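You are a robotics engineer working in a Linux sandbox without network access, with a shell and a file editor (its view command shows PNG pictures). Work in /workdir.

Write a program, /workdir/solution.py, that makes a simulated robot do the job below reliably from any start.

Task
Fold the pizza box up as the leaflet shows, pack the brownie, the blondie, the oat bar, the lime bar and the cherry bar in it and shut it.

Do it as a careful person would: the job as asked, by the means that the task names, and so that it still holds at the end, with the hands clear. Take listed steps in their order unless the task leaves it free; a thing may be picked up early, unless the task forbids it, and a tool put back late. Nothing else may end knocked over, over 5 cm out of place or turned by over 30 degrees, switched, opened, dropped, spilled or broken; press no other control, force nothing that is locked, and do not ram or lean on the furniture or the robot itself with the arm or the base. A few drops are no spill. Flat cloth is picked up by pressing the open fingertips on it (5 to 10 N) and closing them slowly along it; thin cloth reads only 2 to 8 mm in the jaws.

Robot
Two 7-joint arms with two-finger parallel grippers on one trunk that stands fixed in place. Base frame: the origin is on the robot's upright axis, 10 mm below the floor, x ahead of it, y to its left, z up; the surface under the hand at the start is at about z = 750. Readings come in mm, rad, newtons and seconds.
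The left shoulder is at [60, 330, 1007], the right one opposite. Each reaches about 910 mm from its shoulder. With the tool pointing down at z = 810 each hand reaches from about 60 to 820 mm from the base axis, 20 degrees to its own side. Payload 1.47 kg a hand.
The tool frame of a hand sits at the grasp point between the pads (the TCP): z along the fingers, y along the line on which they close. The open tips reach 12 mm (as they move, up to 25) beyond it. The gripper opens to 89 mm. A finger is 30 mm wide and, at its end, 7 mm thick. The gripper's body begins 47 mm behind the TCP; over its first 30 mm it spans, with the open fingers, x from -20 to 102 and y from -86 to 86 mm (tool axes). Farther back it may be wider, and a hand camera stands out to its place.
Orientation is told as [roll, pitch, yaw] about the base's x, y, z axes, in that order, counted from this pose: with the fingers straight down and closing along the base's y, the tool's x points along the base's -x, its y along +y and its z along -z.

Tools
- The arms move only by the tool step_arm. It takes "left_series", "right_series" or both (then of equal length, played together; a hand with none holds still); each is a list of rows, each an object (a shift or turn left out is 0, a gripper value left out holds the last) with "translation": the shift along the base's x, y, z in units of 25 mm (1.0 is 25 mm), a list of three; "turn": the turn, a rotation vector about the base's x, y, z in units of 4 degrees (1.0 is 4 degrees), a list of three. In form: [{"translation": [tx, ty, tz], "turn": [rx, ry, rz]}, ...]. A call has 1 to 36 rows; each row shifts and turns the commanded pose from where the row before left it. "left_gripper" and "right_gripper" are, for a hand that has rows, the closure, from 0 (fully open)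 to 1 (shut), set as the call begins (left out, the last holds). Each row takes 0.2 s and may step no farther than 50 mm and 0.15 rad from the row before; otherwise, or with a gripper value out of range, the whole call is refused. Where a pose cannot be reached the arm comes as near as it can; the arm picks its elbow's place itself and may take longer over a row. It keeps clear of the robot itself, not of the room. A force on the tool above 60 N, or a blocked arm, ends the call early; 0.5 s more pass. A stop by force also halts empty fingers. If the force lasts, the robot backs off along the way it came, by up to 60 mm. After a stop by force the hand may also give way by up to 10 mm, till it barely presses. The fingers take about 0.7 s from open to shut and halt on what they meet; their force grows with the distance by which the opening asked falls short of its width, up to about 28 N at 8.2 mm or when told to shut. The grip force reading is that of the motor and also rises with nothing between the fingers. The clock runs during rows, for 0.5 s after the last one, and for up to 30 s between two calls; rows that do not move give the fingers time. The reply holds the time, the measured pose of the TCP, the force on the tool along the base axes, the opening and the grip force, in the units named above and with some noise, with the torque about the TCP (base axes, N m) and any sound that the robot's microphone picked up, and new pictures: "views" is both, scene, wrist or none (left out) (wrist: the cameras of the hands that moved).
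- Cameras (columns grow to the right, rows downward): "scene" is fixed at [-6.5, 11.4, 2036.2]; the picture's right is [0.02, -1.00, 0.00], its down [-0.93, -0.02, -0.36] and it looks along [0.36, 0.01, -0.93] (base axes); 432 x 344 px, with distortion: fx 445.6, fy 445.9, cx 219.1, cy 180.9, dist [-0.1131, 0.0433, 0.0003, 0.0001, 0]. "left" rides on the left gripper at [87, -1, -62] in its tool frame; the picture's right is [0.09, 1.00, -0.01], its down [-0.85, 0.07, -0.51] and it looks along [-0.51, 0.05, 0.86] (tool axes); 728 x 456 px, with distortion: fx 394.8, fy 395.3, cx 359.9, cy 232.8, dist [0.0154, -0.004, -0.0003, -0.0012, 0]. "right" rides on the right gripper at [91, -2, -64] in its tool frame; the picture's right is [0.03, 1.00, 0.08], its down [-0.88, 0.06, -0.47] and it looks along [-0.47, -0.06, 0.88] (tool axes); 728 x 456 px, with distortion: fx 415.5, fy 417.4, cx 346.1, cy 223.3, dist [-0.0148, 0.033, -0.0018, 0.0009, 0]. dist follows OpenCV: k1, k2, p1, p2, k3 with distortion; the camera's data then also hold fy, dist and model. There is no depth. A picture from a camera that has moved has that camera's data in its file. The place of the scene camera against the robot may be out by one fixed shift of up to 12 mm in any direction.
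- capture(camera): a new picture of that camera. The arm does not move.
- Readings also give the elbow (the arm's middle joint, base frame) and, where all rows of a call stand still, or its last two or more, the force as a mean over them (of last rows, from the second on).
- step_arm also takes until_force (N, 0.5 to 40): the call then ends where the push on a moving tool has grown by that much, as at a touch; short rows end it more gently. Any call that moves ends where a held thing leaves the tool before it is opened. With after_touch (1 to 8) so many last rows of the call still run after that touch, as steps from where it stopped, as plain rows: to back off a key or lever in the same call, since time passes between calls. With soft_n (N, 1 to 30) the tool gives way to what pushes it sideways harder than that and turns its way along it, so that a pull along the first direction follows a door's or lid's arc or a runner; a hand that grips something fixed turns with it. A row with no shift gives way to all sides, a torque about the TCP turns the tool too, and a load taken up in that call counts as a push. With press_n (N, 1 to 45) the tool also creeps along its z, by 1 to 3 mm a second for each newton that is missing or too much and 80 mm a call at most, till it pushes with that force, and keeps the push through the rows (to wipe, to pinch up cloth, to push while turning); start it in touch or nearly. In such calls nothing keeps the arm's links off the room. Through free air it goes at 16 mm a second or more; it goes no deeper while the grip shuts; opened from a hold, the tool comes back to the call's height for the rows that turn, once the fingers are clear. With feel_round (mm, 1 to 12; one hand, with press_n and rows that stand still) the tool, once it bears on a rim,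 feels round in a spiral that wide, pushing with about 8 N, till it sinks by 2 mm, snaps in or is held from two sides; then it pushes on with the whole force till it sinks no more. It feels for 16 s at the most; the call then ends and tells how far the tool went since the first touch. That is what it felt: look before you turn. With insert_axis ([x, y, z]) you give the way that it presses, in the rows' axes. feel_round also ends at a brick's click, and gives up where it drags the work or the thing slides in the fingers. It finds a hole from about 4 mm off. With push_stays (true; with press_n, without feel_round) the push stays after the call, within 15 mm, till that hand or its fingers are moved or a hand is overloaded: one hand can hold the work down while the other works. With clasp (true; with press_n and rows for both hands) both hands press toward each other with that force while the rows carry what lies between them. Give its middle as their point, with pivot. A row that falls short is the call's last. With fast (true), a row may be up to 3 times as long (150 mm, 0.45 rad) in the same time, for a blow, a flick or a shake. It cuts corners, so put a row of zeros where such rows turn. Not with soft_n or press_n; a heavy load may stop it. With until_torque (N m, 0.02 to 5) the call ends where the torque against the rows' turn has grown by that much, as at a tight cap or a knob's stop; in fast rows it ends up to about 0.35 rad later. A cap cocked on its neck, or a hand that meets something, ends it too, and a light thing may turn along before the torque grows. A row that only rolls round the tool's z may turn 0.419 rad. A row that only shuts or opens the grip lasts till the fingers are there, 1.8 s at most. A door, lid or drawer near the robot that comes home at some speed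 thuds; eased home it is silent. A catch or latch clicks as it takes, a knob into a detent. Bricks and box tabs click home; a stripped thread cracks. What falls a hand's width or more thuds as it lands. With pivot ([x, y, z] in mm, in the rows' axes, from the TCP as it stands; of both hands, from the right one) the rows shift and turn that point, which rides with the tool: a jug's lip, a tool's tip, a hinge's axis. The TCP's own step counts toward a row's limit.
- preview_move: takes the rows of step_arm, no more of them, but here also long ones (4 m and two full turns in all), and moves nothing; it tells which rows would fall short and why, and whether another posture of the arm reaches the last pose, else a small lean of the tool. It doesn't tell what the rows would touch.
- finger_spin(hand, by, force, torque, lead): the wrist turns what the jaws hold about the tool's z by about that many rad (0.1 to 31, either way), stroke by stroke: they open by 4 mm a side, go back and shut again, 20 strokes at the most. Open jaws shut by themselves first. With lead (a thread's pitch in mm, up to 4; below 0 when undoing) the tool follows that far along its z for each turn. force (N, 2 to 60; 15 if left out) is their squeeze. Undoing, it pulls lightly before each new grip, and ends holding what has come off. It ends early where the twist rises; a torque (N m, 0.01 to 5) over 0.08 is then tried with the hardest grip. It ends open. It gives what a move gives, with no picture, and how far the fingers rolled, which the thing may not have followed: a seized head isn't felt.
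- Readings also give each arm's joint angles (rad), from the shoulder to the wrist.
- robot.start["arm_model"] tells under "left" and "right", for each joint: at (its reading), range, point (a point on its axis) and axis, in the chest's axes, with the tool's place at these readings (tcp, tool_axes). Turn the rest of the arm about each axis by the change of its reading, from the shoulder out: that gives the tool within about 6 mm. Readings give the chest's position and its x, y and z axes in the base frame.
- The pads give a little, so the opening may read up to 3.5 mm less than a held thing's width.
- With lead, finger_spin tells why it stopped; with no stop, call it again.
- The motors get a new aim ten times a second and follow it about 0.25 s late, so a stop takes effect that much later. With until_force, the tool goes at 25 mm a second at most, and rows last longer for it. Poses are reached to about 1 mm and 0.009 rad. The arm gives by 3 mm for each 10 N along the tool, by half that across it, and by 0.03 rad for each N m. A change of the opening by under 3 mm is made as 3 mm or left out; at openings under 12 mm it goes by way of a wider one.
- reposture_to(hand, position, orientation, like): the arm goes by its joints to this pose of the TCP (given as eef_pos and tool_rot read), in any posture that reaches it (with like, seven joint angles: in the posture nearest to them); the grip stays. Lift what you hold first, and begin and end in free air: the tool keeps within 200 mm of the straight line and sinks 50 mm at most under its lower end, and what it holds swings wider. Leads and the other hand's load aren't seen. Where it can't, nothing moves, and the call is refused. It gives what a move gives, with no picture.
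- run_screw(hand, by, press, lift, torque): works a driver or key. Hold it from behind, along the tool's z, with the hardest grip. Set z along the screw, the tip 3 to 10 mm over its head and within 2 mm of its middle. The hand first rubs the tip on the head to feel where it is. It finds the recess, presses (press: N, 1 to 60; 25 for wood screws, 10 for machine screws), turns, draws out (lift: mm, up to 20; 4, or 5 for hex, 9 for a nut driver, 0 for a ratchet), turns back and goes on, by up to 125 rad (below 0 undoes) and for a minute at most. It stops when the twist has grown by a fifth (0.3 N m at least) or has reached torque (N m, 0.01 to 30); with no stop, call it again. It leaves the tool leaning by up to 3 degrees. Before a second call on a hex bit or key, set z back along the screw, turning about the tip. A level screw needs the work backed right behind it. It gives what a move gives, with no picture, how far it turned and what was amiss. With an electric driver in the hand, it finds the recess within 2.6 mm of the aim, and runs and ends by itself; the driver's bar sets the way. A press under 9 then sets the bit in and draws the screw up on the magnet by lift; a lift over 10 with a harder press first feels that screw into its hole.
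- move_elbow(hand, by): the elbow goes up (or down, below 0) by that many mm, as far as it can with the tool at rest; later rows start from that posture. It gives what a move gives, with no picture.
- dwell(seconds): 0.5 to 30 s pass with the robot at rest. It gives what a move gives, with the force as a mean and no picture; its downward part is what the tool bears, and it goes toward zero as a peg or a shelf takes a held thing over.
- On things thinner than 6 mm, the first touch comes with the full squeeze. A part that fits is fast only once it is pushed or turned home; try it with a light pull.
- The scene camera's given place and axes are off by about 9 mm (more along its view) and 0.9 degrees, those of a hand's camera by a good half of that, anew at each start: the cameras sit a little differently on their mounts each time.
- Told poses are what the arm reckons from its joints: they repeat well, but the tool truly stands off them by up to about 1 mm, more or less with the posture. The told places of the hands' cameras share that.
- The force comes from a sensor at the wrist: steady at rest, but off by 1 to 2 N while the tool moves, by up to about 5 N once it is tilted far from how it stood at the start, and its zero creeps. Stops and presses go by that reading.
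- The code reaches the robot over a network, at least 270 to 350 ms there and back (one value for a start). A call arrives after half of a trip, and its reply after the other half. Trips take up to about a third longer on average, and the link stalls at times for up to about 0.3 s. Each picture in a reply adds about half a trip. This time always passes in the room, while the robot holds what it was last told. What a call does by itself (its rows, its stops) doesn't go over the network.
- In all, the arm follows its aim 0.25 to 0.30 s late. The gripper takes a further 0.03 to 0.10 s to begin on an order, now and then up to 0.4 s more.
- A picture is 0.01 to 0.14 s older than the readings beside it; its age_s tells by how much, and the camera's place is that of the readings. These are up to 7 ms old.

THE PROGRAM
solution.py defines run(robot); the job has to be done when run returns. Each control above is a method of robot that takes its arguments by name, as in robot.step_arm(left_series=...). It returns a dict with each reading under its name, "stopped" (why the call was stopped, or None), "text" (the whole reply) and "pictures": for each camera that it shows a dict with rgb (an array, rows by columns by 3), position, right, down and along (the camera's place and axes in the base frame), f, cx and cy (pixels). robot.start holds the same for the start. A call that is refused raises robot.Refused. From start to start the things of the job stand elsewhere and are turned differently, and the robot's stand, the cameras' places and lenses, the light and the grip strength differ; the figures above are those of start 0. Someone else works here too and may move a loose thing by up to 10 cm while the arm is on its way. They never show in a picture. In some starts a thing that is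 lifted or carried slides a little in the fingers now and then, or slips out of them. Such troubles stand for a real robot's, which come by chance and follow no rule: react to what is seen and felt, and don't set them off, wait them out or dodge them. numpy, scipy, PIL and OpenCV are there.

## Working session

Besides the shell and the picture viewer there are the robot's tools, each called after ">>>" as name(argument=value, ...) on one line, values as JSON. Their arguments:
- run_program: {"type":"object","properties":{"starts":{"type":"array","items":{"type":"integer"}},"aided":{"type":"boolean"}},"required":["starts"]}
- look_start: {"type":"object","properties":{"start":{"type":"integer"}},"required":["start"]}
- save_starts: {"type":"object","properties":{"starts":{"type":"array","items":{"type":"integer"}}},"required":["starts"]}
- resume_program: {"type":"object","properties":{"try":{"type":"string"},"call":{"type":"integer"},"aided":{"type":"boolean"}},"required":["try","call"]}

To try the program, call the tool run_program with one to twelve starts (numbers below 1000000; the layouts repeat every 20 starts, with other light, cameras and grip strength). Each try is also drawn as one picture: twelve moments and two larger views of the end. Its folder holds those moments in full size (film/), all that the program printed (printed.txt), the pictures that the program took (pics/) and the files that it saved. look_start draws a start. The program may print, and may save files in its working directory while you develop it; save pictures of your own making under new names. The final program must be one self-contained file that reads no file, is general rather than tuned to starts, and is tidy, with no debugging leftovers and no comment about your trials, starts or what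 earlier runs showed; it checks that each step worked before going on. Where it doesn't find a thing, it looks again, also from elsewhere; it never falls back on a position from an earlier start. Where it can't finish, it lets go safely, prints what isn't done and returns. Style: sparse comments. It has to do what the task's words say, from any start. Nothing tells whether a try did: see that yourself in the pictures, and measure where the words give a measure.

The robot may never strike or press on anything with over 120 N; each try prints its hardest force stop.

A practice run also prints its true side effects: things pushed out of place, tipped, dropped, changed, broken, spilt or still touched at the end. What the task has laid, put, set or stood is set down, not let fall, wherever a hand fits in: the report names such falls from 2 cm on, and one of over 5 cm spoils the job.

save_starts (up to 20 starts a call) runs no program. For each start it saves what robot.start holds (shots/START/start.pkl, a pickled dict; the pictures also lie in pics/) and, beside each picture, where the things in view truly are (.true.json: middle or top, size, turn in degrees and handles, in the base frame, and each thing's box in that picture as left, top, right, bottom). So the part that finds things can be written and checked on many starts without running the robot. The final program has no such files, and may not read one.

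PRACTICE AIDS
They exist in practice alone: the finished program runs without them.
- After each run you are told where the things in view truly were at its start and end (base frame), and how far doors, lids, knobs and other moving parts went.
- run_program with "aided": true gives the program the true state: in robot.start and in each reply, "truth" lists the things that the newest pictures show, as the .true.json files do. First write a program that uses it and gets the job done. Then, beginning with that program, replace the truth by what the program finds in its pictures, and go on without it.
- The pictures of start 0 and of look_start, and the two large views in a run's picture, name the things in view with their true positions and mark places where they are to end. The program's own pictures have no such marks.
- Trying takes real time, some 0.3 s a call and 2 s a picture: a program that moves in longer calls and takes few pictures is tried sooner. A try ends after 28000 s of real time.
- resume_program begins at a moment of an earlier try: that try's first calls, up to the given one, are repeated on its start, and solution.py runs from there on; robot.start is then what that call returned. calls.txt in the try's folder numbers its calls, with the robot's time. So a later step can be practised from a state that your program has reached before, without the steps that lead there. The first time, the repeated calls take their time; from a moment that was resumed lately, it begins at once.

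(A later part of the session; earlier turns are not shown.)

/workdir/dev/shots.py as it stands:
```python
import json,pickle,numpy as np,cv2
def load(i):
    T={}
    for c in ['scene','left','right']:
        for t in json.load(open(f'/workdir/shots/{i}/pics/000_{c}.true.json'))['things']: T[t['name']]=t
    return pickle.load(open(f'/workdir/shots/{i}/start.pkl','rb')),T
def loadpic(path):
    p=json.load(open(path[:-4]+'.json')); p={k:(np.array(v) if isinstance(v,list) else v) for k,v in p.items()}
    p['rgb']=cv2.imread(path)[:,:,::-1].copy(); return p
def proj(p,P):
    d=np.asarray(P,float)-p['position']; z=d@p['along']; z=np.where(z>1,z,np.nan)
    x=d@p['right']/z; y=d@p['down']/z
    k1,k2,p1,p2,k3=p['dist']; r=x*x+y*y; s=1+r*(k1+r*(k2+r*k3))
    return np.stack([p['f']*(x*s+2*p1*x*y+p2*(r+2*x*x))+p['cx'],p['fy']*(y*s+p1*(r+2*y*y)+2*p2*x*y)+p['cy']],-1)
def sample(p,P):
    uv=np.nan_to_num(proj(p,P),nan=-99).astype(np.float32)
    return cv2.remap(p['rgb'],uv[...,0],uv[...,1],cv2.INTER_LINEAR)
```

>>> run_program(starts=[8,10,13,14,15,16], aided=true)

```text
start 8: the program ran to its end; ended at 1248 s after 660 calls; force stops 0; side effects: none; picture: runs/106_start8/film.png
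truly, at the start (base frame, mm): pizza box middle [389.0, 18.0, 747.0], turned 9.0 degrees; brownie middle [636.0, 197.0, 770.0], turned -163.0 degrees; pizza box inside top [389.0, 20.0, 748.0], turned 9.0 degrees; blondie middle [626.0, 115.0, 769.0], turned -54.0 degrees; oat bar middle [604.0, 22.0, 769.0], turned -64.0 degrees; lime bar middle [595.0, -48.0, 769.0], turned 94.0 degrees; cherry bar middle [575.0, -156.0, 769.0], turned 154.0 degrees; pizza box right back ear middle [480.0, 149.0, 747.0], turned to 0.0 degrees (shut 90.0, open 0.0); pizza box back wall middle [371.0, 133.0, 747.0], turned to -0.0 degrees (shut 90.0, open 0.0); pizza box right lid wing middle [453.0, 261.0, 747.0], turned to 0.0 degrees (shut 90.0, open 0.0); pizza box lid middle [354.0, 242.0, 747.0], turned to 0.0 degrees (shut 90.0, open 0.0); pizza box inner wall middle [416.0, -150.0, 747.0], turned to 0.0 degrees (shut 90.0, open 0.0); pizza box wall top middle [411.0, -123.0, 747.0], turned to -0.0 degrees (shut 90.0, open 0.0); pizza box front wall middle [407.0, -96.0, 747.0], turned to -0.0 degrees (shut 90.0, open 0.0); pizza box right side middle [498.0, 36.0, 747.0], turned to 0.0 degrees (shut 90.0, open 0.0); pizza box right front ear middle [517.0, -80.0, 747.0], turned to -0.0 degrees (shut 90.0, open 0.0)
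truly, at the end (base frame, mm): pizza box middle [380.0, -38.0, 747.0], turned -3.0 degrees; brownie middle [411.0, -36.0, 760.0], turned 177.0 degrees; pizza box inside top [381.0, -36.0, 748.0], turned -3.0 degrees; blondie middle [345.0, -85.0, 759.0], turned -93.0 degrees; oat bar middle [603.0, 21.0, 769.0], turned -64.0 degrees; lime bar middle [408.0, -86.0, 759.0], turned -93.0 degrees; cherry bar middle [349.0, -33.0, 759.0], turned 87.0 degrees; box leaflet middle [783.0, -23.0, 878.0], turned -94.0 degrees; marble slab middle [609.0, 21.0, 752.0], turned -99.0 degrees; pizza box right side middle [466.0, -42.0, 771.0], turned to 91.5 degrees (shut 90.0, open 0.0); pizza box right back ear middle [444.0, 45.0, 770.0], turned to 95.1 degrees (shut 90.0, open 0.0); pizza box right lid wing middle [471.0, 180.0, 793.0], turned to 100.7 degrees (shut 90.0, open 0.0); spouted juice bowl middle [543.0, -495.0, 774.0], turned -41.0 degrees; pizza box back wall middle [387.0, 78.0, 750.0], turned to 7.0 degrees (shut 90.0, open 0.0); pizza box wall top middle [376.0, -126.0, 795.0], turned to 93.7 degrees (shut 90.0, open 0.0); pizza box lid middle [392.0, 185.0, 774.0], turned to 7.2 degrees (shut 90.0, open 0.0)
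truly, parts that move: pizza box right back ear turns from 90 (shut) to 0 (open) degrees: 0 at the start, -78.9 to 170.7 on the way, 95.1 at the end; pizza box back wall turns from 90 (shut) to 0 (open) degrees: -0 at the start, -0.2 to 88.5 on the way, 7 at the end; pizza box right lid wing turns from 90 (shut) to 0 (open) degrees: 0 at the start, 0 to 171.8 on the way, 100.7 at the end; pizza box lid turns from 90 (shut) to 0 (open) degrees: 0 at the start, 0 to 27.7 on the way, 7.2 at the end; pizza box inner wall turns from 90 (shut) to 0 (open) degrees: 0 at the start, 0 to 109.5 on the way, 85.4 at the end; pizza box wall top turns from 90 (shut) to 0 (open) degrees: -0 at the start, -0 to 95 on the way, 93.7 at the end; pizza box front wall turns from 90 (shut) to 0 (open) degrees: -0 at the start, -0 to 91.4 on the way, 89.4 at the end; pizza box right side turns from 90 (shut) to 0 (open) degrees: 0 at the start, 0 to 161.7 on the way, 91.5 at the end
FAILED pack_bar 0 Failure('the bar was not set down')
FAILED pack_bar 0 Failure('the bar is not to be seen in its place')
FAILED pack_bar 1 Failure('the bar was not set down')
FAILED pack_bar 2 Failure('the bar was not set down')
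GAVE UP

start 10: the program ran to its end; ended at 1409 s after 732 calls; force stops 0; side effects: none; picture: runs/106_start10/film.png
truly, at the start (base frame, mm): pizza box middle [452.0, 169.0, 745.0], turned -22.0 degrees; brownie middle [708.0, -21.0, 766.0], turned 16.0 degrees; pizza box inside top [452.0, 171.0, 747.0], turned -22.0 degrees; blondie middle [700.0, -113.0, 767.0], turned 23.0 degrees; oat bar middle [707.0, 160.0, 767.0], turned 1.0 degrees; lime bar middle [691.0, -182.0, 767.0], turned -70.0 degrees; cherry bar middle [689.0, 66.0, 767.0], turned -95.0 degrees; pulp strainer middle [502.0, -400.0, 757.0], turned -63.0 degrees; marble slab middle [698.0, -13.0, 750.0], turned 91.0 degrees; spouted juice bowl middle [685.0, -465.0, 774.0], turned -89.0 degrees; pizza box left side middle [349.0, 210.0, 745.0], turned to 0.0 degrees (shut 90.0, open 0.0); pizza box left back ear middle [392.0, 317.0, 745.0], turned to 0.0 degrees (shut 90.0, open 0.0); pizza box back wall middle [495.0, 277.0, 745.0], turned to -0.0 degrees (shut 90.0, open 0.0); pizza box right front ear middle [511.0, 19.0, 745.0], turned to -0.0 degrees (shut 90.0, open 0.0); pizza box left front ear middle [306.0, 101.0, 745.0], turned to -0.0 degrees (shut 90.0, open 0.0); pizza box front wall middle [409.0, 62.0, 745.0], turned to -0.0 degrees (shut 90.0, open 0.0)
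truly, at the end (base frame, mm): pizza box wall top middle [464.0, -74.0, 793.0], turned to 94.2 degrees (shut 90.0, open 0.0); pizza box front wall middle [464.0, -77.0, 769.0], turned to 89.4 degrees (shut 90.0, open 0.0); pizza box inner wall middle [463.0, -70.0, 769.0], turned to 84.9 degrees (shut 90.0, open 0.0); pizza box lid flap middle [462.0, -65.0, 767.0], turned to 85.2 degrees (shut 90.0, open 0.0); pizza box lid middle [449.0, 21.0, 790.0], turned to 94.5 degrees (shut 90.0, open 0.0); pizza box back wall middle [436.0, 105.0, 769.0], turned to 87.7 degrees (shut 90.0, open 0.0); pizza box right lid wing middle [527.0, 30.0, 771.0], turned to 100.4 degrees (shut 90.0, open 0.0); pizza box left lid wing middle [372.0, 6.0, 771.0], turned to 100.7 degrees (shut 90.0, open 0.0); pizza box right side middle [535.0, 27.0, 769.0], turned to 91.5 degrees (shut 90.0, open 0.0); pizza box left side middle [365.0, 1.0, 769.0], turned to 90.8 degrees (shut 90.0, open 0.0); marble slab middle [698.0, -13.0, 750.0], turned 91.0 degrees; pulp strainer middle [502.0, -400.0, 757.0], turned -63.0 degrees
truly, parts that move: pizza box left side turns from 90 (shut) to 0 (open) degrees: 0 at the start, 0 to 161 on the way, 90.8 at the end; pizza box left back ear turns from 90 (shut) to 0 (open) degrees: 0 at the start, -78.9 to 171.1 on the way, 91.3 at the end; pizza box back wall turns from 90 (shut) to 0 (open) degrees: -0 at the start, -0.2 to 90.8 on the way, 87.7 at the end; pizza box right front ear turns from 90 (shut) to 0 (open) degrees: -0 at the start, -78.9 to 170.1 on the way, 89.6 at the end; pizza box left front ear turns from 90 (shut) to 0 (open) degrees: -0 at the start, -78.9 to 172 on the way, 89.6 at the end; pizza box front wall turns from 90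 (shut) to 0 (open) degrees: -0 at the start, -0.1 to 91.4 on the way, 89.4 at the end; pizza box wall top turns from 90 (shut) to 0 (open) degrees: -0 at the start, -0 to 95 on the way, 94.2 at the end; pizza box inner wall turns from 90 (shut) to 0 (open) degrees: 0 at the start, 0 to 107.3 on the way, 84.9 at the end
FAILED pack_bar 0 Failure('the bar is not to be seen in its place')
FAILED pack_bar 0 Failure('no more bars are to be seen')
FAILED shut_lid 0 Failure('the back stands at 79 degrees')
FAILED shut_lid 1 Failure('the back stands at 78 degrees')
FAILED shut_lid 2 Failure('the back stands at 77 degrees')
GAVE UP

start 13: the program ran to its end; ended at 575 s after 270 calls; force stops 0; side effects: none; picture: runs/106_start13/film.png
truly, at the start (base frame, mm): pizza box middle [380.0, -63.0, 732.0], turned -5.0 degrees; brownie middle [650.0, 147.0, 754.0], turned -28.0 degrees; pizza box inside top [380.0, -61.0, 733.0], turned -5.0 degrees; blondie middle [621.0, -104.0, 753.0], turned -115.0 degrees; oat bar middle [628.0, -31.0, 754.0], turned -113.0 degrees; lime bar middle [638.0, 56.0, 753.0], turned -81.0 degrees; cherry bar middle [610.0, -183.0, 753.0], turned -163.0 degrees; pizza box right front ear middle [480.0, -190.0, 732.0], turned to -0.0 degrees (shut 90.0, open 0.0); pizza box wall top middle [368.0, -206.0, 732.0], turned to -0.0 degrees (shut 90.0, open 0.0); pizza box inner wall middle [365.0, -233.0, 732.0], turned to 0.0 degrees (shut 90.0, open 0.0); pizza box front wall middle [370.0, -179.0, 732.0], turned to -0.0 degrees (shut 90.0, open 0.0); pizza box right side middle [490.0, -73.0, 732.0], turned to 0.0 degrees (shut 90.0, open 0.0); pizza box right lid wing middle [500.0, 157.0, 732.0], turned to 0.0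 degrees (shut 90.0, open 0.0); pizza box lid middle [400.0, 162.0, 732.0], turned to 0.0 degrees (shut 90.0, open 0.0); pizza box back wall middle [390.0, 52.0, 732.0], turned to -0.0 degrees (shut 90.0, open 0.0); pizza box right back ear middle [500.0, 42.0, 732.0], turned to 0.0 degrees (shut 90.0, open 0.0)
truly, at the end (base frame, mm): pizza box middle [407.0, -54.0, 732.0], turned -1.0 degrees; brownie middle [650.0, 147.0, 754.0], turned -28.0 degrees; pizza box inside top [407.0, -52.0, 734.0], turned -1.0 degrees; blondie middle [621.0, -104.0, 753.0], turned -115.0 degrees; oat bar middle [628.0, -31.0, 754.0], turned -113.0 degrees; lime bar middle [638.0, 56.0, 753.0], turned -81.0 degrees; cherry bar middle [610.0, -183.0, 753.0], turned -163.0 degrees; pizza box inner wall middle [405.0, -160.0, 796.0], turned to 27.9 degrees (shut 90.0, open 0.0); pizza box wall top middle [404.0, -174.0, 774.0], turned to 45.7 degrees (shut 90.0, open 0.0); pizza box left back ear middle [350.0, 32.0, 755.0], turned to 97.8 degrees (shut 90.0, open 0.0); pizza box left side middle [321.0, -52.0, 756.0], turned to 91.9 degrees (shut 90.0, open 0.0); pizza box front wall middle [405.0, -160.0, 751.0], turned to 52.4 degrees (shut 90.0, open 0.0); pizza box right back ear middle [468.0, 30.0, 755.0], turned to 96.2 degrees (shut 90.0, open 0.0); pizza box back wall middle [409.0, 62.0, 732.0], turned to 0.0 degrees (shut 90.0, open 0.0); pizza box right side middle [493.0, -56.0, 756.0], turned to 91.9 degrees (shut 90.0, open 0.0); pizza box lid middle [412.0, 172.0, 732.0], turned to -0.0 degrees (shut 90.0, open 0.0)
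truly, parts that move: pizza box right front ear turns from 90 (shut) to 0 (open) degrees: -0 at the start, -78.9 to 170.7 on the way, 95.6 at the end; pizza box wall top turns from 90 (shut) to 0 (open) degrees: -0 at the start, -0 to 82.9 on the way, 45.7 at the end; pizza box inner wall turns from 90 (shut) to 0 (open) degrees: 0 at the start, 0 to 54 on the way, 27.9 at the end; pizza box front wall turns from 90 (shut) to 0 (open) degrees: -0 at the start, -0 to 91.3 on the way, 52.4 at the end; pizza box right side turns from 90 (shut) to 0 (open) degrees: 0 at the start, 0 to 161.7 on the way, 91.9 at the end; pizza box right lid wing turns from 90 (shut) to 0 (open) degrees: 0 at the start, 0 to 0 on the way, 0 at the end; pizza box lid turns from 90 (shut) to 0 (open) degrees: 0 at the start, 0 to 0.1 on the way, -0 at the end; pizza box back wall turns from 90 (shut) to 0 (open) degrees: -0 at the start, -0.2 to -0 on the way, 0 at the end
FAILED lock_front 0 Failure('the inner wall sticks on the ears')
FAILED lock_front 1 Failure('the inner wall sticks on the ears')
FAILED lock_front 2 Failure('the inner wall sticks on the ears')
GAVE UP

start 14: the program ran to its end; ended at 1131 s after 560 calls; force stops 0; side effects: none; picture: runs/106_start14/film.png
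truly, at the start (base frame, mm): pizza box middle [407.0, -77.0, 748.0], turned -2.0 degrees; brownie middle [594.0, 142.0, 771.0], turned -101.0 degrees; pizza box inside top [407.0, -75.0, 750.0], turned -2.0 degrees; blondie middle [578.0, 237.0, 770.0], turned -127.0 degrees; oat bar middle [615.0, 74.0, 771.0], turned 76.0 degrees; lime bar middle [614.0, 0.0, 770.0], turned 39.0 degrees; cherry bar middle [637.0, -84.0, 770.0], turned 149.0 degrees; pizza box lid middle [413.0, 149.0, 748.0], turned to 0.0 degrees (shut 90.0, open 0.0); pizza box lid flap middle [416.0, 255.0, 748.0], turned to 0.0 degrees (shut 90.0, open 0.0); pizza box right lid wing middle [514.0, 149.0, 748.0], turned to 0.0 degrees (shut 90.0, open 0.0); pizza box left lid wing middle [312.0, 155.0, 748.0], turned to 0.0 degrees (shut 90.0, open 0.0); pizza box front wall middle [403.0, -193.0, 748.0], turned to -0.0 degrees (shut 90.0, open 0.0); pizza box wall top middle [403.0, -220.0, 748.0], turned to -0.0 degrees (shut 90.0, open 0.0); pizza box right front ear middle [514.0, -198.0, 748.0], turned to -0.0 degrees (shut 90.0, open 0.0); pizza box inner wall middle [402.0, -247.0, 748.0], turned to 0.0 degrees (shut 90.0, open 0.0); pizza box back wall middle [410.0, 39.0, 748.0], turned to -0.0 degrees (shut 90.0, open 0.0)
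truly, at the end (base frame, mm): pizza box inside top [395.0, -32.0, 750.0], turned 3.0 degrees; pizza box wall top middle [401.0, -122.0, 796.0], turned to 93.4 degrees (shut 90.0, open 0.0); pizza box front wall middle [401.0, -126.0, 773.0], turned to 89.4 degrees (shut 90.0, open 0.0); pizza box inner wall middle [400.0, -119.0, 772.0], turned to 85.7 degrees (shut 90.0, open 0.0); pizza box lid flap middle [400.0, -114.0, 770.0], turned to 85.1 degrees (shut 90.0, open 0.0); pizza box lid middle [395.0, -27.0, 793.0], turned to 94.6 degrees (shut 90.0, open 0.0); pizza box right lid wing middle [474.0, -25.0, 775.0], turned to 100.7 degrees (shut 90.0, open 0.0); pizza box left lid wing middle [317.0, -34.0, 775.0], turned to 100.6 degrees (shut 90.0, open 0.0); pizza box right side middle [481.0, -29.0, 773.0], turned to 91.5 degrees (shut 90.0, open 0.0); pizza box left side middle [310.0, -39.0, 773.0], turned to 91.5 degrees (shut 90.0, open 0.0); pizza box back wall middle [390.0, 58.0, 773.0], turned to 87.6 degrees (shut 90.0, open 0.0); marble slab middle [610.0, 64.0, 753.0], turned -82.0 degrees; box leaflet middle [782.0, -10.0, 880.0], turned -85.0 degrees
truly, parts that move: pizza box lid turns from 90 (shut) to 0 (open) degrees: 0 at the start, -0.1 to 94.6 on the way, 94.6 at the end; pizza box lid flap turns from 90 (shut) to 0 (open) degrees: 0 at the start, 0 to 103.4 on the way, 85.1 at the end; pizza box right lid wing turns from 90 (shut) to 0 (open) degrees: 0 at the start, 0 to 172 on the way, 100.7 at the end; pizza box left lid wing turns from 90 (shut) to 0 (open) degrees: 0 at the start, 0 to 172 on the way, 100.6 at the end; pizza box front wall turns from 90 (shut) to 0 (open) degrees: -0 at the start, -0 to 91.4 on the way, 89.4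 at the end; pizza box wall top turns from 90 (shut) to 0 (open) degrees: -0 at the start, -0 to 97.2 on the way, 93.4 at the end; pizza box right front ear turns from 90 (shut) to 0 (open) degrees: -0 at the start, -78.9 to 170.1 on the way, 89.6 at the end; pizza box inner wall turns from 90 (shut) to 0 (open) degrees: 0 at the start, 0 to 109.4 on the way, 85.7 at the end
DONE

start 15: the program ran to its end; ended at 1131 s after 554 calls; force stops 0; side effects: none; picture: runs/106_start15/film.png
truly, at the start (base frame, mm): pizza box middle [476.0, -203.0, 741.0], turned 11.0 degrees; brownie middle [639.0, 401.0, 761.0], turned 38.0 degrees; pizza box inside top [476.0, -201.0, 742.0], turned 11.0 degrees; blondie middle [635.0, 323.0, 761.0], turned -64.0 degrees; oat bar middle [627.0, 108.0, 762.0], turned -30.0 degrees; lime bar middle [629.0, 181.0, 761.0], turned -4.0 degrees; cherry bar middle [630.0, 255.0, 761.0], turned -63.0 degrees; pizza box back wall middle [454.0, -89.0, 741.0], turned to -0.0 degrees (shut 90.0, open 0.0); pizza box lid middle [434.0, 19.0, 741.0], turned to 0.0 degrees (shut 90.0, open 0.0); pizza box right back ear middle [563.0, -69.0, 741.0], turned to 0.0 degrees (shut 90.0, open 0.0); pizza box left back ear middle [346.0, -110.0, 741.0], turned to 0.0 degrees (shut 90.0, open 0.0); pizza box right lid wing middle [532.0, 41.0, 741.0], turned to 0.0 degrees (shut 90.0, open 0.0); pizza box left lid wing middle [334.0, 4.0, 741.0], turned to 0.0 degrees (shut 90.0, open 0.0); pizza box right side middle [585.0, -182.0, 741.0], turned to 0.0 degrees (shut 90.0, open 0.0); pizza box left side middle [367.0, -224.0, 741.0], turned to 0.0 degrees (shut 90.0, open 0.0); pizza box lid flap middle [414.0, 123.0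, 741.0], turned to 0.0 degrees (shut 90.0, open 0.0)
truly, at the end (base frame, mm): pizza box inside top [424.0, -48.0, 742.0], turned 3.0 degrees; pizza box wall top middle [429.0, -138.0, 788.0], turned to 94.5 degrees (shut 90.0, open 0.0); pizza box front wall middle [429.0, -142.0, 765.0], turned to 89.5 degrees (shut 90.0, open 0.0); pizza box inner wall middle [429.0, -135.0, 764.0], turned to 85.5 degrees (shut 90.0, open 0.0); pizza box lid flap middle [429.0, -131.0, 762.0], turned to 84.1 degrees (shut 90.0, open 0.0); pizza box lid middle [424.0, -43.0, 785.0], turned to 94.6 degrees (shut 90.0, open 0.0); pizza box left lid wing middle [345.0, -50.0, 767.0], turned to 100.3 degrees (shut 90.0, open 0.0); pizza box right lid wing middle [503.0, -41.0, 767.0], turned to 100.1 degrees (shut 90.0, open 0.0); pizza box left side middle [339.0, -55.0, 765.0], turned to 91.5 degrees (shut 90.0, open 0.0); pizza box right side middle [510.0, -45.0, 765.0], turned to 91.5 degrees (shut 90.0, open 0.0); pizza box back wall middle [419.0, 42.0, 765.0], turned to 87.6 degrees (shut 90.0, open 0.0); marble slab middle [627.0, 247.0, 745.0], turned -93.0 degrees; pulp strainer middle [422.0, -518.0, 751.0], turned -104.0 degrees
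truly, parts that move: pizza box back wall turns from 90 (shut) to 0 (open) degrees: -0 at the start, -0.2 to 90.8 on the way, 87.6 at the end; pizza box lid turns from 90 (shut) to 0 (open) degrees: 0 at the start, 0 to 94.6 on the way, 94.6 at the end; pizza box right back ear turns from 90 (shut) to 0 (open) degrees: 0 at the start, -78.9 to 171.8 on the way, 89.6 at the end; pizza box left back ear turns from 90 (shut) to 0 (open) degrees: 0 at the start, -78.9 to 172 on the way, 89.6 at the end; pizza box right lid wing turns from 90 (shut) to 0 (open) degrees: 0 at the start, 0 to 172 on the way, 100.1 at the end; pizza box left lid wing turns from 90 (shut) to 0 (open) degrees: 0 at the start, 0 to 172 on the way, 100.3 at the end; pizza box right side turns from 90 (shut) to 0 (open) degrees: 0 at the start, 0 to 161.7 on the way, 91.5 at the end; pizza box left side turns from 90 (shut) to 0 (open) degrees: 0 at the start, 0 to 161.2 on the way, 91.5 at the end
DONE

start 16: the program ran to its end; ended at 1151 s after 577 calls; force stops 0; side effects: none; picture: runs/106_start16/film.png
truly, at the start (base frame, mm): pizza box middle [428.0, 35.0, 744.0], turned 19.0 degrees; brownie middle [663.0, 83.0, 765.0], turned -87.0 degrees; pizza box inside top [427.0, 37.0, 745.0], turned 19.0 degrees; blondie middle [614.0, -161.0, 765.0], turned -144.0 degrees; oat bar middle [648.0, -3.0, 764.0], turned 9.0 degrees; lime bar middle [636.0, -77.0, 765.0], turned 114.0 degrees; cherry bar middle [682.0, 167.0, 765.0], turned -36.0 degrees; pizza box back wall middle [389.0, 145.0, 744.0], turned to -0.0 degrees (shut 90.0, open 0.0); pizza box right back ear middle [494.0, 180.0, 744.0], turned to 0.0 degrees (shut 90.0, open 0.0); pizza box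 lid middle [353.0, 249.0, 744.0], turned to 0.0 degrees (shut 90.0, open 0.0); pizza box right lid wing middle [447.0, 285.0, 744.0], turned to 0.0 degrees (shut 90.0, open 0.0); pizza box left back ear middle [285.0, 108.0, 744.0], turned to 0.0 degrees (shut 90.0, open 0.0); pizza box right side middle [532.0, 72.0, 744.0], turned to 0.0 degrees (shut 90.0, open 0.0); pizza box left lid wing middle [257.0, 219.0, 744.0], turned to 0.0 degrees (shut 90.0, open 0.0); pizza box inner wall middle [484.0, -125.0, 744.0], turned to 0.0 degrees (shut 90.0, open 0.0); pizza box left front ear middle [362.0, -112.0, 744.0], turned to -0.0 degrees (shut 90.0, open 0.0)
truly, at the end (base frame, mm): pizza box middle [404.0, -31.0, 744.0], turned -8.0 degrees; brownie middle [367.0, -72.0, 756.0], turned -98.0 degrees; pizza box inside top [405.0, -30.0, 745.0], turned -8.0 degrees; blondie middle [373.0, -22.0, 757.0], turned 82.0 degrees; oat bar middle [649.0, -2.0, 764.0], turned 9.0 degrees; lime bar middle [435.0, -30.0, 757.0], turned -8.0 degrees; cherry bar middle [682.0, 166.0, 765.0], turned -38.0 degrees; pizza box right lid wing middle [513.0, 177.0, 792.0], turned to 100.9 degrees (shut 90.0, open 0.0); box leaflet middle [833.0, -34.0, 875.0], turned -89.0 degrees; marble slab middle [644.0, -11.0, 748.0], turned -101.0 degrees; pizza box lid flap middle [448.0, 279.0, 813.0], turned to 53.0 degrees (shut 90.0, open 0.0); pizza box right back ear middle [475.0, 45.0, 767.0], turned to 96.4 degrees (shut 90.0, open 0.0); pizza box lid middle [435.0, 189.0, 773.0], turned to 5.4 degrees (shut 90.0, open 0.0); pulp strainer middle [456.0, -442.0, 756.0], turned -121.0 degrees; spouted juice bowl middle [606.0, -562.0, 772.0], turned -129.0 degrees; pizza box right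 side middle [489.0, -43.0, 768.0], turned to 91.5 degrees (shut 90.0, open 0.0)
truly, parts that move: pizza box back wall turns from 90 (shut) to 0 (open) degrees: -0 at the start, -0.2 to 90.7 on the way, 9.2 at the end; pizza box right back ear turns from 90 (shut) to 0 (open) degrees: 0 at the start, -78.9 to 172 on the way, 96.4 at the end; pizza box lid turns from 90 (shut) to 0 (open) degrees: 0 at the start, 0 to 25.3 on the way, 5.4 at the end; pizza box right lid wing turns from 90 (shut) to 0 (open) degrees: 0 at the start, 0 to 172 on the way, 100.9 at the end; pizza box left back ear turns from 90 (shut) to 0 (open) degrees: 0 at the start, -78.9 to 170 on the way, 96.7 at the end; pizza box right side turns from 90 (shut) to 0 (open) degrees: 0 at the start, 0 to 161.7 on the way, 91.5 at the end; pizza box left lid wing turns from 90 (shut) to 0 (open) degrees: 0 at the start, 0 to 172 on the way, 100.9 at the end; pizza box inner wall turns from 90 (shut) to 0 (open) degrees: 0 at the start, 0 to 108.9 on the way, 84.7 at the end
FAILED pack_bar 0 Failure('the bar is not to be seen in its place')
FAILED pack_bar 1 Failure('the bar was not set down')
FAILED pack_bar 2 Failure('the bar was not set down')
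GAVE UP
```

```bash
cd /workdir && for s in 8 16; do echo == $s; sed -n '/^pack_bar/,$p' runs/106_start$s/log.txt | cut -c1-230 | sed 's/  */ /g'; done
```

```text
== 8
pack_bar 
 L23 t=710 ok 0.67 moved 2.7 err [-0.3 0.1] -0.5 
 hover [ 199.9 -106.9 12. ] q 0.89 ('cherry bar', array([-1.5, 0.2]), 0, array([-1.2, -0.3]))
 grip 3.2:0.1 grip 1.9:0.0 grip 0.6:0.5 grip -0.7:1.5 grip -2.0:3.3 L25 t=754 ok 0.75 moved 3.3 err [ 1.3 -1.1] -0.0 
 set [-31.1 5.1 6.9] F[0 0 0] 
 packed [-30.7 3.3 3. ] q 0.77 ('cherry bar', array([0.6, 0.3]), 0, array([-1.4, -1. ]))
pack_bar 
 L27 t=778 ok 0.70 moved 0.4 err [ 0. -0.] -0.5 
 hover [241.2 249.6 12. ] q 0.86 ('brownie', array([-0.8, 0.8]), 0, array([-3.5, -1.4]))
 grip 3.2:0.1 grip 1.9:1.1 grip 0.6:1.7 grip -0.7:3.1 L29 t=824 ok 0.71 moved 3.7 err [ 1.3 -1.9] 0.1 
 set [30.9 5.3 7.2] F[0 0 0] 
 packed [30.1 4.2 3. ] q 0.56 ('brownie', array([-0.3, 0.6]), 0, array([-3.7, -1.2]))
pack_bar 
 L31 t=846 ok 0.71 moved 2.0 err [ 0.8 -0.1] -0.2 
 hover [235.1 165.6 12. ] q 0.85 ('blondie', array([-1.7, 0.6]), 0, array([-1.3, -0.9]))
 grip 3.2:0.1 grip 1.9:0.0 grip 0.6:1.0 grip -0.7:0.1 grip -2.0:3.7 L33 t=891 ok 0.63 moved 21.0 err [-0.5 20.4] -0.1 
 set [-30.8 -47.1 26.9] F[0 0 0] 
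 set [235.7 144.9 15.8] F[0 0 0] 
FAILED Failure('the bar was not set down') [('pack_bar', 1549)] []
 failed 
pack_bar 1
 L35 t=932 ok 0.78 moved 20.7 err [0.6 0. ] -0.2 b:5 l:11
 L36 t=942 ok 0.83 moved 1.2 err [ 1.4 -0.7] -0.4 
 hover [233.2 166.5 12. ] q 0.79 ('blondie', array([-1.4, 1.1]), 0, array([-1.1, -1. ]))
 grip 3.2:0.1 grip 1.9:0.0 grip 0.6:0.0 grip -0.7:1.7 grip -2.0:3.7 L38 t=985 ok 0.57 moved 4.5 err [1.1 1.5] 0.2 
 set [-31.6 -47.3 7.2] F[0 0 0] 
 packed [-31.9 -51.1 3. ] q 0.56 ('blondie', array([-0.9, -2.9]), -1, array([-0.1, 1.3]))
pack_bar 
 L40 t=1010 ok 0.78 moved 2.8 err [0.2 1.5] -0.3 
 hover [215.2 -3.1 12. ] q 0.69 ('lime bar', array([ 0.4, -2.7]), 0, array([-1.1, -0.8]))
 grip 3.2:0.0 grip 1.9:0.1 grip 0.6:0.1 grip -0.7:2.5 L42 t=1050 ok 0.74 moved 0.9 err [0.8 1. ] -0.1 
 set [ 30.3 -47.2 7.3] F[0 0 0] 
 packed [ 30.4 -59.4 3. ] q 0.40 ('lime bar', array([ -0.1, -10.2]), -8, array([-3.5, -0.3]))
FAILED Failure('the bar is not to be seen in its place') [] []
 failed 
pack_bar 1
 L45 t=1083 ok 0.79 moved 1.8 err [ 0.9 -0.2] -0.1 b:6 l:10
 L46 t=1090 ok 0.85 moved 1.4 err [ 1.6 -0.9] -0.3 
 hover [217.5 73.8 12. ] q 0.80 ('oat bar', array([-1. , 1.2]), 0, array([-2.7, -1.7]))
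 grip 3.2:0.1 grip 1.9:1.4 grip 0.6:2.9 L48 t=1128 ok 0.61 moved 3.5 err [0.1 1.9] -0.1 
 set [ 31.5 -47.4 24.6] F[0 0 0] 
 set [217.1 73. 16.4] F[0 0 0] 
FAILED Failure('the bar was not set down') [('pack_bar', 1549)] []
 failed 
pack_bar 2
 L50 t=1168 ok 0.79 moved 2.2 err [ 0.8 -1.3] -0.1 b:11 l:4
 L51 t=1176 ok 0.71 moved 1.0 err [ 1. -1.2] -0.2 
 hover [217.9 72.1 12. ] q 0.83 ('oat bar', array([-1. , 1.6]), 0, array([-2.6, -1.9]))
 grip 3.2:0.1 grip 1.9:1.6 grip 0.6:1.1 grip -0.7:3.6 L53 t=1219 ok 0.59 moved 2.7 err [ 0.6 -2.2] -0.2 
 set [ 31.5 -46.8 27.6] F[0 0 0] 
 set [217.8 72.4 16.4] F[0 0 0] 
FAILED Failure('the bar was not set down') [('pack_bar', 1549)] []
 failed 
== 16
pack_bar 
 L23 t=724 ok 0.82 moved 1.4 err [-1.2 -0. ] -0.4 
 hover [225.4 -88.4 12. ] q 0.91 ('blondie', array([-0.9, -0.8]), 0, array([-0.3, -2. ]))
 grip 3.2:0.0 grip 1.9:0.0 grip 0.6:0.5 grip -0.7:1.2 grip -2.0:3.3 L25 t=774 ok 0.85 moved 1.9 err [-0.3 0.8] -0.0 
 set [-30.8 5.3 7.5] F[0 0 2] 
 packed [-32. 5.7 3. ] q 0.50 ('blondie', array([-1.1, 0.1]), -1, array([ 0.5, -2.2]))
pack_bar 
 L27 t=799 ok 0.84 moved 0.2 err [-1.1 -0.1] -0.4 
 hover [233.9 -1.7 12. ] q 0.83 ('lime bar', array([-0.6, -0.7]), 0, array([-0.6, -2.3]))
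 grip 3.2:0.0 grip 1.9:0.1 grip 0.6:0.5 grip -0.7:3.3 L29 t=844 ok 0.82 moved 0.6 err [-1.3 0.1] -0.3 
 set [30.5 4.8 8.5] F[0 0 2] 
 packed [28.8 5.4 3. ] q 0.55 ('lime bar', array([-2. , -0.9]), 0, array([-1. , -1.2]))
pack_bar 
 L31 t=869 ok 0.85 moved 0.4 err [-1.2 -0.1] -0.4 
 hover [235.2 159.2 12. ] q 0.87 ('brownie', array([-0.7, -2.2]), -1, array([-2.7, -3. ]))
 grip 3.2:0.1 grip 1.9:1.0 grip 0.6:1.3 grip -0.7:2.5 L33 t=914 ok 0.62 moved 0.8 err [-1.1 -0.5] -0.3 
 set [-31.1 -47.3 7.9] F[1 0 1] 
 packed [-35.5 -39.8 3. ] q 0.35 ('brownie', array([-3.8, 6.9]), -2, array([2.8, 0.3]))
FAILED Failure('the bar is not to be seen in its place') [] []
 failed 
pack_bar 1
 L36 t=948 ok 0.84 moved 1.1 err [-0.9 -0.4] -0.2 b:5 l:11
 L37 t=954 ok 0.68 moved 0.8 err [-0.4 -0.1] -0.3 
 hover [233.3 73.1 12. ] q 0.92 ('oat bar', array([-0.7, -0.2]), 0, array([-2.5, -2.5]))
 grip 3.2:0.1 grip 1.9:0.0 grip 0.6:3.4 L39 t=993 ok 0.82 moved 1.9 err [-1.3 -0. ] -0.4 
 set [-31.3 -48.1 23.3] F[0 1 0] 
 set [232.7 73. 15.6] F[0 1 0] 
FAILED Failure('the bar was not set down') [('pack_bar', 1549)] []
 failed 
pack_bar 2
 L41 t=1035 ok 0.83 moved 2.1 err [-1.1 -1.3] -0.4 b:9 l:6
 L42 t=1048 ok 0.71 moved 2.6 err [-0.2 -0.6] -0.0 
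 L43 t=1062 ok 0.69 moved 0.3 err [-0.3 -1. ] -0.0 
 L44 t=1076 ok 0.79 moved 1.3 err [-0.7 -0.7] -0.3 
 hover [245.6 234.1 12. ] q 0.79 ('cherry bar', array([-2.2, -1.9]), -1, array([-1.5, -2. ]))
 grip 3.2:0.0 grip 1.9:0.1 grip 0.6:1.5 grip -0.7:2.1 L46 t=1119 ok 0.65 moved 0.7 err [-1.4 -0.4] -0.1 
 set [-30.5 -46.3 24.8] F[1 0 0] 
 set [245.9 233.9 16.3] F[1 0 0] 
FAILED Failure('the bar was not set down') [('pack_bar', 1549)] []
 failed 
```

```bash
cd /workdir && cat dev/bars.py dev/spot.py dev/show.py dev/lab.py dev/t_edge.py | grep -v '^$'
```

```text
SLAB_HEIGHT = 12.0
SQUARE = vec((1, -1), (1, 1), (-1, 1), (-1, -1)) / 2
class Block:
    """An upright cuboid: a bar, or the top of the slab."""
    def __init__(self, x, y, z, yaw, size):
        self.frame, self.size = Frame(x, y, z, yaw), vec(*size)
        self.place, self.quality = self.frame.origin, 0.0
    def footprint(self, margin=0.0):
        return self.frame.world(lifted(SQUARE * (self.size[:2] + 2 * margin), 0))[:, :2]
    def distance(self, points):
        return np.max(np.abs(self.frame.local(lifted(points[..., :2], 0))[..., :2]) - self.size[:2] / 2, -1)
    def silhouette(self, view):
        """Points of the visible outline, as fractions of the size, and the outward normals in the picture."""
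        corners = np.vstack([lifted(SQUARE, 0), lifted(SQUARE, 1)])
        uv = view.project(self.frame.world(corners * self.size))
        hull = cv2.convexHull(np.float32(uv), returnPoints=False)[:, 0]
        points, normals = [np.zeros((0, 3))], [np.zeros((0, 2))]
        for a, b in zip(hull, np.roll(hull, -1)):
            count = int(min(np.linalg.norm(uv[b] - uv[a]) / view.scale(self.place) / 4, 60))
            points.append(np.linspace(corners[a], corners[b], count + 2)[1:-1])
            normals.append(np.tile(unit((uv[b] - uv[a])[::-1] * (1, -1)), (count, 1)))
        points, normals = np.vstack(points), np.vstack(normals)
        seen = view.shows(self.frame.world(points * self.size))
        return points[seen], normals[seen]
def fit_block(views, images, make, prior, spread, reach, contrast):
    """Fits the numbers from which make builds a block to the edges in the images."""
    def misses(x):
        block = make(*x)
        return np.concatenate([np.sum((view.project(block.frame.world(points * block.size)) - found) * normals, 1)
                               for view, points, normals, found, _ in marks])
    def residuals(x, scale):
        m = misses(x)
        return np.r_[weight * m / np.hypot(m, scale), (x - prior) / spread]
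    x = prior = vec(*prior)
    for span in (reach, reach * 0.7, reach * 0.4, 2.5):
        block, marks = make(*x), []
        for view, image in zip(views, images):
            points, normals = block.silhouette(view)
            at = block.frame.world(points * block.size)
            marks.append((view, points, normals, *edges(image, view.project(at), normals, np.maximum(3, span * view.scale(at)))))
        weight = np.clip(np.concatenate([m[4] for m in marks]) / contrast - 0.3, 0, 1)
        x = least_squares(residuals, x, args=(span * 0.5,), method='lm', ftol=1e-3).x
    block = make(*x)
    tolerance = np.concatenate([np.full(len(m[1]), max(1.0, 1.3 * m[0].scale(block.place))) for m in marks])
    block.quality = np.sum(weight * (np.abs(misses(x)) < tolerance)) / (len(weight) + 8)
    return block
def fit_bar(views, place):
    def make(x, y, yaw, width, height):
        return Block(x, y, place[2], yaw, (width, width, height))
    images = [cake(view.rgb) for view in views]
    fits = [fit_block(views, images, make, (*place[:2], yaw, 43.5, 22), (40, 40, 90, 2.5, 2.5), 10, 15) for yaw in (0, 30, 60)]
    return max(fits, key=lambda bar: bar.quality)
def bar_spots(views, z, allowed, count):
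    """The places that look most like a bar from above."""
    cakes = from_above(views, z + 12, lambda rgb: cake(rgb) / np.percentile(rgb, 90) + 0.5)
    soft = cv2.blur(cakes, (3, 3))
    ring = [np.roll(soft, (round(9 * cosd(a)), round(9 * sind(a))), (0, 1)) for a in range(0, 360, 20)]
    score = (cv2.blur(cakes, (9, 9)) - np.percentile(ring, (30, 75), axis=0).mean(0)) * allowed
    spots = []
    while len(spots) < count and score.max() > 0.08:
        spots.append(TABLE.reshape(-1, 2)[score.argmax()])
        score[np.linalg.norm(TABLE - spots[-1], axis=-1) < 38] = 0
    return spots
def find_slab(views, box):
    def make(x, y, yaw, length, width):
        return Block(x, y, z, yaw, (width, length, 0))
    z = box.origin[2] + SLAB_HEIGHT
    rough = search(views, z, lambda rgb: 5 * light(rgb), [SQUARE * (74, 420)], blur=1.0,
                   allowed=TABLE[..., 0] > box.origin[0])
    return fit_block(views, [light(view.rgb) for view in views], make, (*rough.origin[:2], rough.yaw, 420, 74),
                     (30, 30, 10, 30, 3), 30, 0.1)
def rectangle(x0, x1, y0, y1):
    return vec((x0, y0), (x1, y0), (x1, y1), (x0, y1))
def strongest_line(field, nearest, farthest):
    """A frame on the line across the table along which the field is highest."""
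    along = vec(0, 1, 0) * np.arange(-550, 450, 10.0)[:, None]
    lines = [Frame(x, 0, 0, yaw) for x in np.arange(nearest, farthest, CELL) for yaw in np.arange(-16, 16.1, 0.5)]
    cells = (np.array([line.world(along)[:, :2] for line in lines]) - TABLE[0, 0]) / CELL
    return lines[np.argmax(np.nanmean(sample(field, cells[..., ::-1]), 1))]
def near_edge(views, box):
    field = from_above(views, box.origin[2], lambda rgb: np.tanh(np.hypot(slopes(4 * light(rgb), 1.0)[0],
                                                                         slopes(8 * tint(rgb), 1.0)[0])))
    field[covered(box, {}, 12)] = np.nan
    return strongest_line(field, 175, max(200, box.origin[0] - 40))
def leaflet_foot(views, slab):
    field = from_above(views, slab.place[2] - SLAB_HEIGHT, lambda rgb: np.tanh(slopes(4 * light(rgb), 1.0)[0]))
    return strongest_line(field * (slab.frame.local(lifted(TABLE, 0))[..., 0] > 0), slab.place[0], slab.place[0] + 200)
def covered(box, folds, margin):
    """The table's cells under the box."""
    image = np.zeros(TABLE.shape[:2], np.uint8)
    for polygon in box_polygons(folds):
        cv2.fillPoly(image, [np.int32((box.world(polygon)[:, :2] - TABLE[0, 0])[:, ::-1] / CELL + 0.5)], 1)
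    return cv2.distanceTransform(1 - image, cv2.DIST_L2, 5) * CELL <= margin
def clutter(views, box, slab, edge):
    busy = from_above(views, box.origin[2], lambda rgb: np.hypot(*slopes(light(rgb), 0.7)) > 0.16) > 0.45
    busy &= ~covered(box, {}, 16) & (edge.local(lifted(TABLE, 0))[..., 0] > 20) & (slab.distance(TABLE) > 25)
    busy = cv2.morphologyEx(np.uint8(busy), cv2.MORPH_CLOSE, np.ones((9, 9)))
    return np.float32(busy + 4 * (slab.distance(TABLE) < 2))
def work_place(box, edge, busy, shoulders):
    """The nearest frame in which the box leaves the hands room and lies in easy reach of both."""
    room = [rectangle(-150, 150, -160, 310), rectangle(-178, 178, -25, 25), rectangle(-165, 165, 215, 295),
            rectangle(-95, 95, -240, 400), rectangle(-55, 55, -345, 490)]
    options = []
    for yaw in np.r_[np.arange(-16, 17, 2.0), box.yaw]:
        frame = Frame(0, 0, 0, yaw, box.mirror)
        def at(x, y):
            return TABLE + frame.world((x, y, 0))[:2]
        cost = 0.5 * cv2.filter2D(busy, -1, stamp(room, frame, 261), borderType=cv2.BORDER_CONSTANT)
        for x, y in ((-115, -130), (-100, 330)):
            cost += np.maximum(0, -edge.local(lifted(at(x, y), 0))[..., 0]) ** 2 / 10
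        for shoulder, x, y in ((0, 0, 185), (0, -145, 240), (0, 135, -100), (1, 155, 0), (1, 145, 275)):
            cost += np.maximum(0, np.linalg.norm(at(x, y) - shoulders[shoulder], axis=-1) - 630) ** 2 / 200
        cost += np.maximum(0, 320 - np.linalg.norm(at(0, 380) - shoulders[1], axis=-1)) ** 2 / 200
        cost += np.maximum(0, np.abs(at(0, 550)[..., 1]) - 505) ** 2 / 350
        cost += ((TABLE[..., 0] - 440) / 50) ** 2 + (yaw / 8) ** 2 + np.linalg.norm(TABLE - box.origin[:2], axis=-1) / 60
        options.append((cost.min(), *TABLE.reshape(-1, 2)[cost.argmin()], box.origin[2], yaw))
    return Frame(*min(options)[1:], box.mirror)
# usage: show.py run:look[:cams] ... draws the outline at the TRUE folds (red = no edge there)
exec(open('/workdir/dev/lab.py').read())
def true_folds(r,mirror):
    T=r['T']; f=dict(r['folds'])
    m={'front':'front wall','top':'wall top','inner':'inner wall','back':'back wall','lid':'lid','flap':'lid flap'}
    for at,lr in zip(('near','far'),('left','right')[::mirror]):
        m.update({at+' side':lr+' side',at+' front ear':lr+' front ear',at+' back ear':lr+' back ear',at+' wing':lr+' lid wing'})
    for k,v in m.items():
        if 'pizza box '+v in T: f[k]=T['pizza box '+v]['now']
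    return f
if __name__=='__main__':
    ims=[]
    for a in sys.argv[1:]:
        run,i,*c=a.split(':'); r=recs('/workdir/runs/'+run)[int(i)]; G=true_frame(r['T'],r['box'][2]); f=true_folds(r,G.mirror)
        print(a,{k:round(v) for k,v in f.items() if abs(v-r['folds'][k])>3})
        for v in views_of(r):
            if v.camera[0] in (c[0] if c else 'lr'):
                o=Outline(v,G,f); o.measure(G,f,3.0); o.matched=o.sharp; ims.append(draw(o,G,f,0.8 if v.camera!='scene' else 1.06))
    sheet(ims,2)
import sys,pickle,glob,time; sys.path.insert(0,'/workdir/dev')
from shots import load
import os
for _f in ('core','dbg','model','view','see','bars','spot'):
    if os.path.exists(f'/workdir/dev/{_f}.py'): exec(compile(open(f'/workdir/dev/{_f}.py').read(),_f,'exec'))
def recs(path): return pickle.load(open(path+'/rec.pkl','rb'))
def tru(r): return {t['name']:t for t in r.get('truth') or []}
NAMES=('brownie','blondie','oat bar','lime bar','cherry bar')
def shot(i):
    s,T=load(i); F=true_frame(T); F.origin[2]-=.3; M=pickle.load(open('/workdir/dev/mounts.pkl','rb'))[i]
    for k in range(i%20,80,20):
        for n,t in load(k)[1].items(): T.setdefault(n,t)
    return [View(c,s,M[c]) for c in ('left','right','scene')],F,T
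def draw(o,F,folds,scale=1):
    im=np.uint8(o.view.picture['rgb'])[:,:,::-1].copy()
    im=cv2.resize(im,None,fx=scale,fy=scale,interpolation=cv2.INTER_AREA if scale<1 else cv2.INTER_CUBIC)
    m=getattr(o,'matched',np.ones(len(o.flat),bool))
    for p,k in zip(o.view.project(o.points(F,folds)),m): cv2.circle(im,tuple(np.int32(((p+.5)*scale-.5)*8)),9,(255,0,0) if k else (0,0,255),-1,cv2.LINE_AA,3)
    return im if o.view.camera=='scene' else im[::-1,::-1]
def sheet(ims,cols,path='/workdir/v/b.png'):
    W=max(i.shape[1] for i in ims);H=max(i.shape[0] for i in ims)
    ims=[cv2.copyMakeBorder(np.ascontiguousarray(i),0,H-i.shape[0],0,W-i.shape[1],0) for i in ims]
    while len(ims)%cols: ims.append(np.zeros_like(ims[0]))
    cv2.imwrite(path,np.vstack([np.hstack(ims[i:i+cols]) for i in range(0,len(ims),cols)]))
def views_of(r,mounts=None):
    out=[]
    for c,s in r['shots']:
        s=dict(s,pictures={k:dict(p,rgb=cv2.imdecode(p['rgb'],1)) for k,p in s['pictures'].items()})
        out.append(View(c,s,(mounts or r['mounts'])[c]))
    return out
exec(open('/workdir/dev/show.py').read().replace("__name__=='__main__'","False"))
from multiprocessing import Pool
def tfolds(R,mirror):
    out=[];T={}
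    for r in R:
        T={**T,**r['T']}; out.append(true_folds(dict(r,T=T),mirror))
    return out
def job(p):
    R=recs(p); out=[]; FF=tfolds(R,R[-1]['box'][4])
    for r,f in list(zip(R,FF))[4::2]:
        if not r['box']: continue
        G=true_frame(r['T'],r['box'][2])
        if G is None: continue
        for v in views_of(r):
            o=Outline(v,G,f); P=o.points(G,f)
            if not len(P): continue
            uv=v.project(P); sc=v.scale(P)
            for k,off in enumerate((0,10,-10)):
                u=uv+o.normals*(off*sc)[:,None]
                found,st=edges(v.warmth,u,o.normals,np.maximum(2.5,3*sc))
                gap=np.maximum(2,1.5*sc)[:,None]
                a,b=(sample(v.rgb,(found+s*gap*o.normals)[:,None])[:,0] for s in (-1,1))
                out.append(np.c_[np.full(len(st),k),st,a.mean(1),b.mean(1),tint(a)-tint(b),np.full(len(st),v.camera=='scene')])
    return np.vstack(out)
if __name__=='__main__':
    with Pool(2) as P: D=np.vstack(P.map(job,[p for p in sorted(glob.glob('/workdir/runs/10[02]_start*'))]))
    np.save('/workdir/v/edge.npy',D)
```

```bash
cd /workdir && python3 dev/show.py 106_start8:33 106_start8:43 106_start16:34 106_start16:37
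```

```text
106_start8:33 {'top': 94, 'inner': 85}
106_start8:43 {'top': 94, 'inner': 85}
106_start16:34 {'top': 94, 'inner': 85}
106_start16:37 {'top': 94, 'lid': 5, 'far front ear': 90}
```

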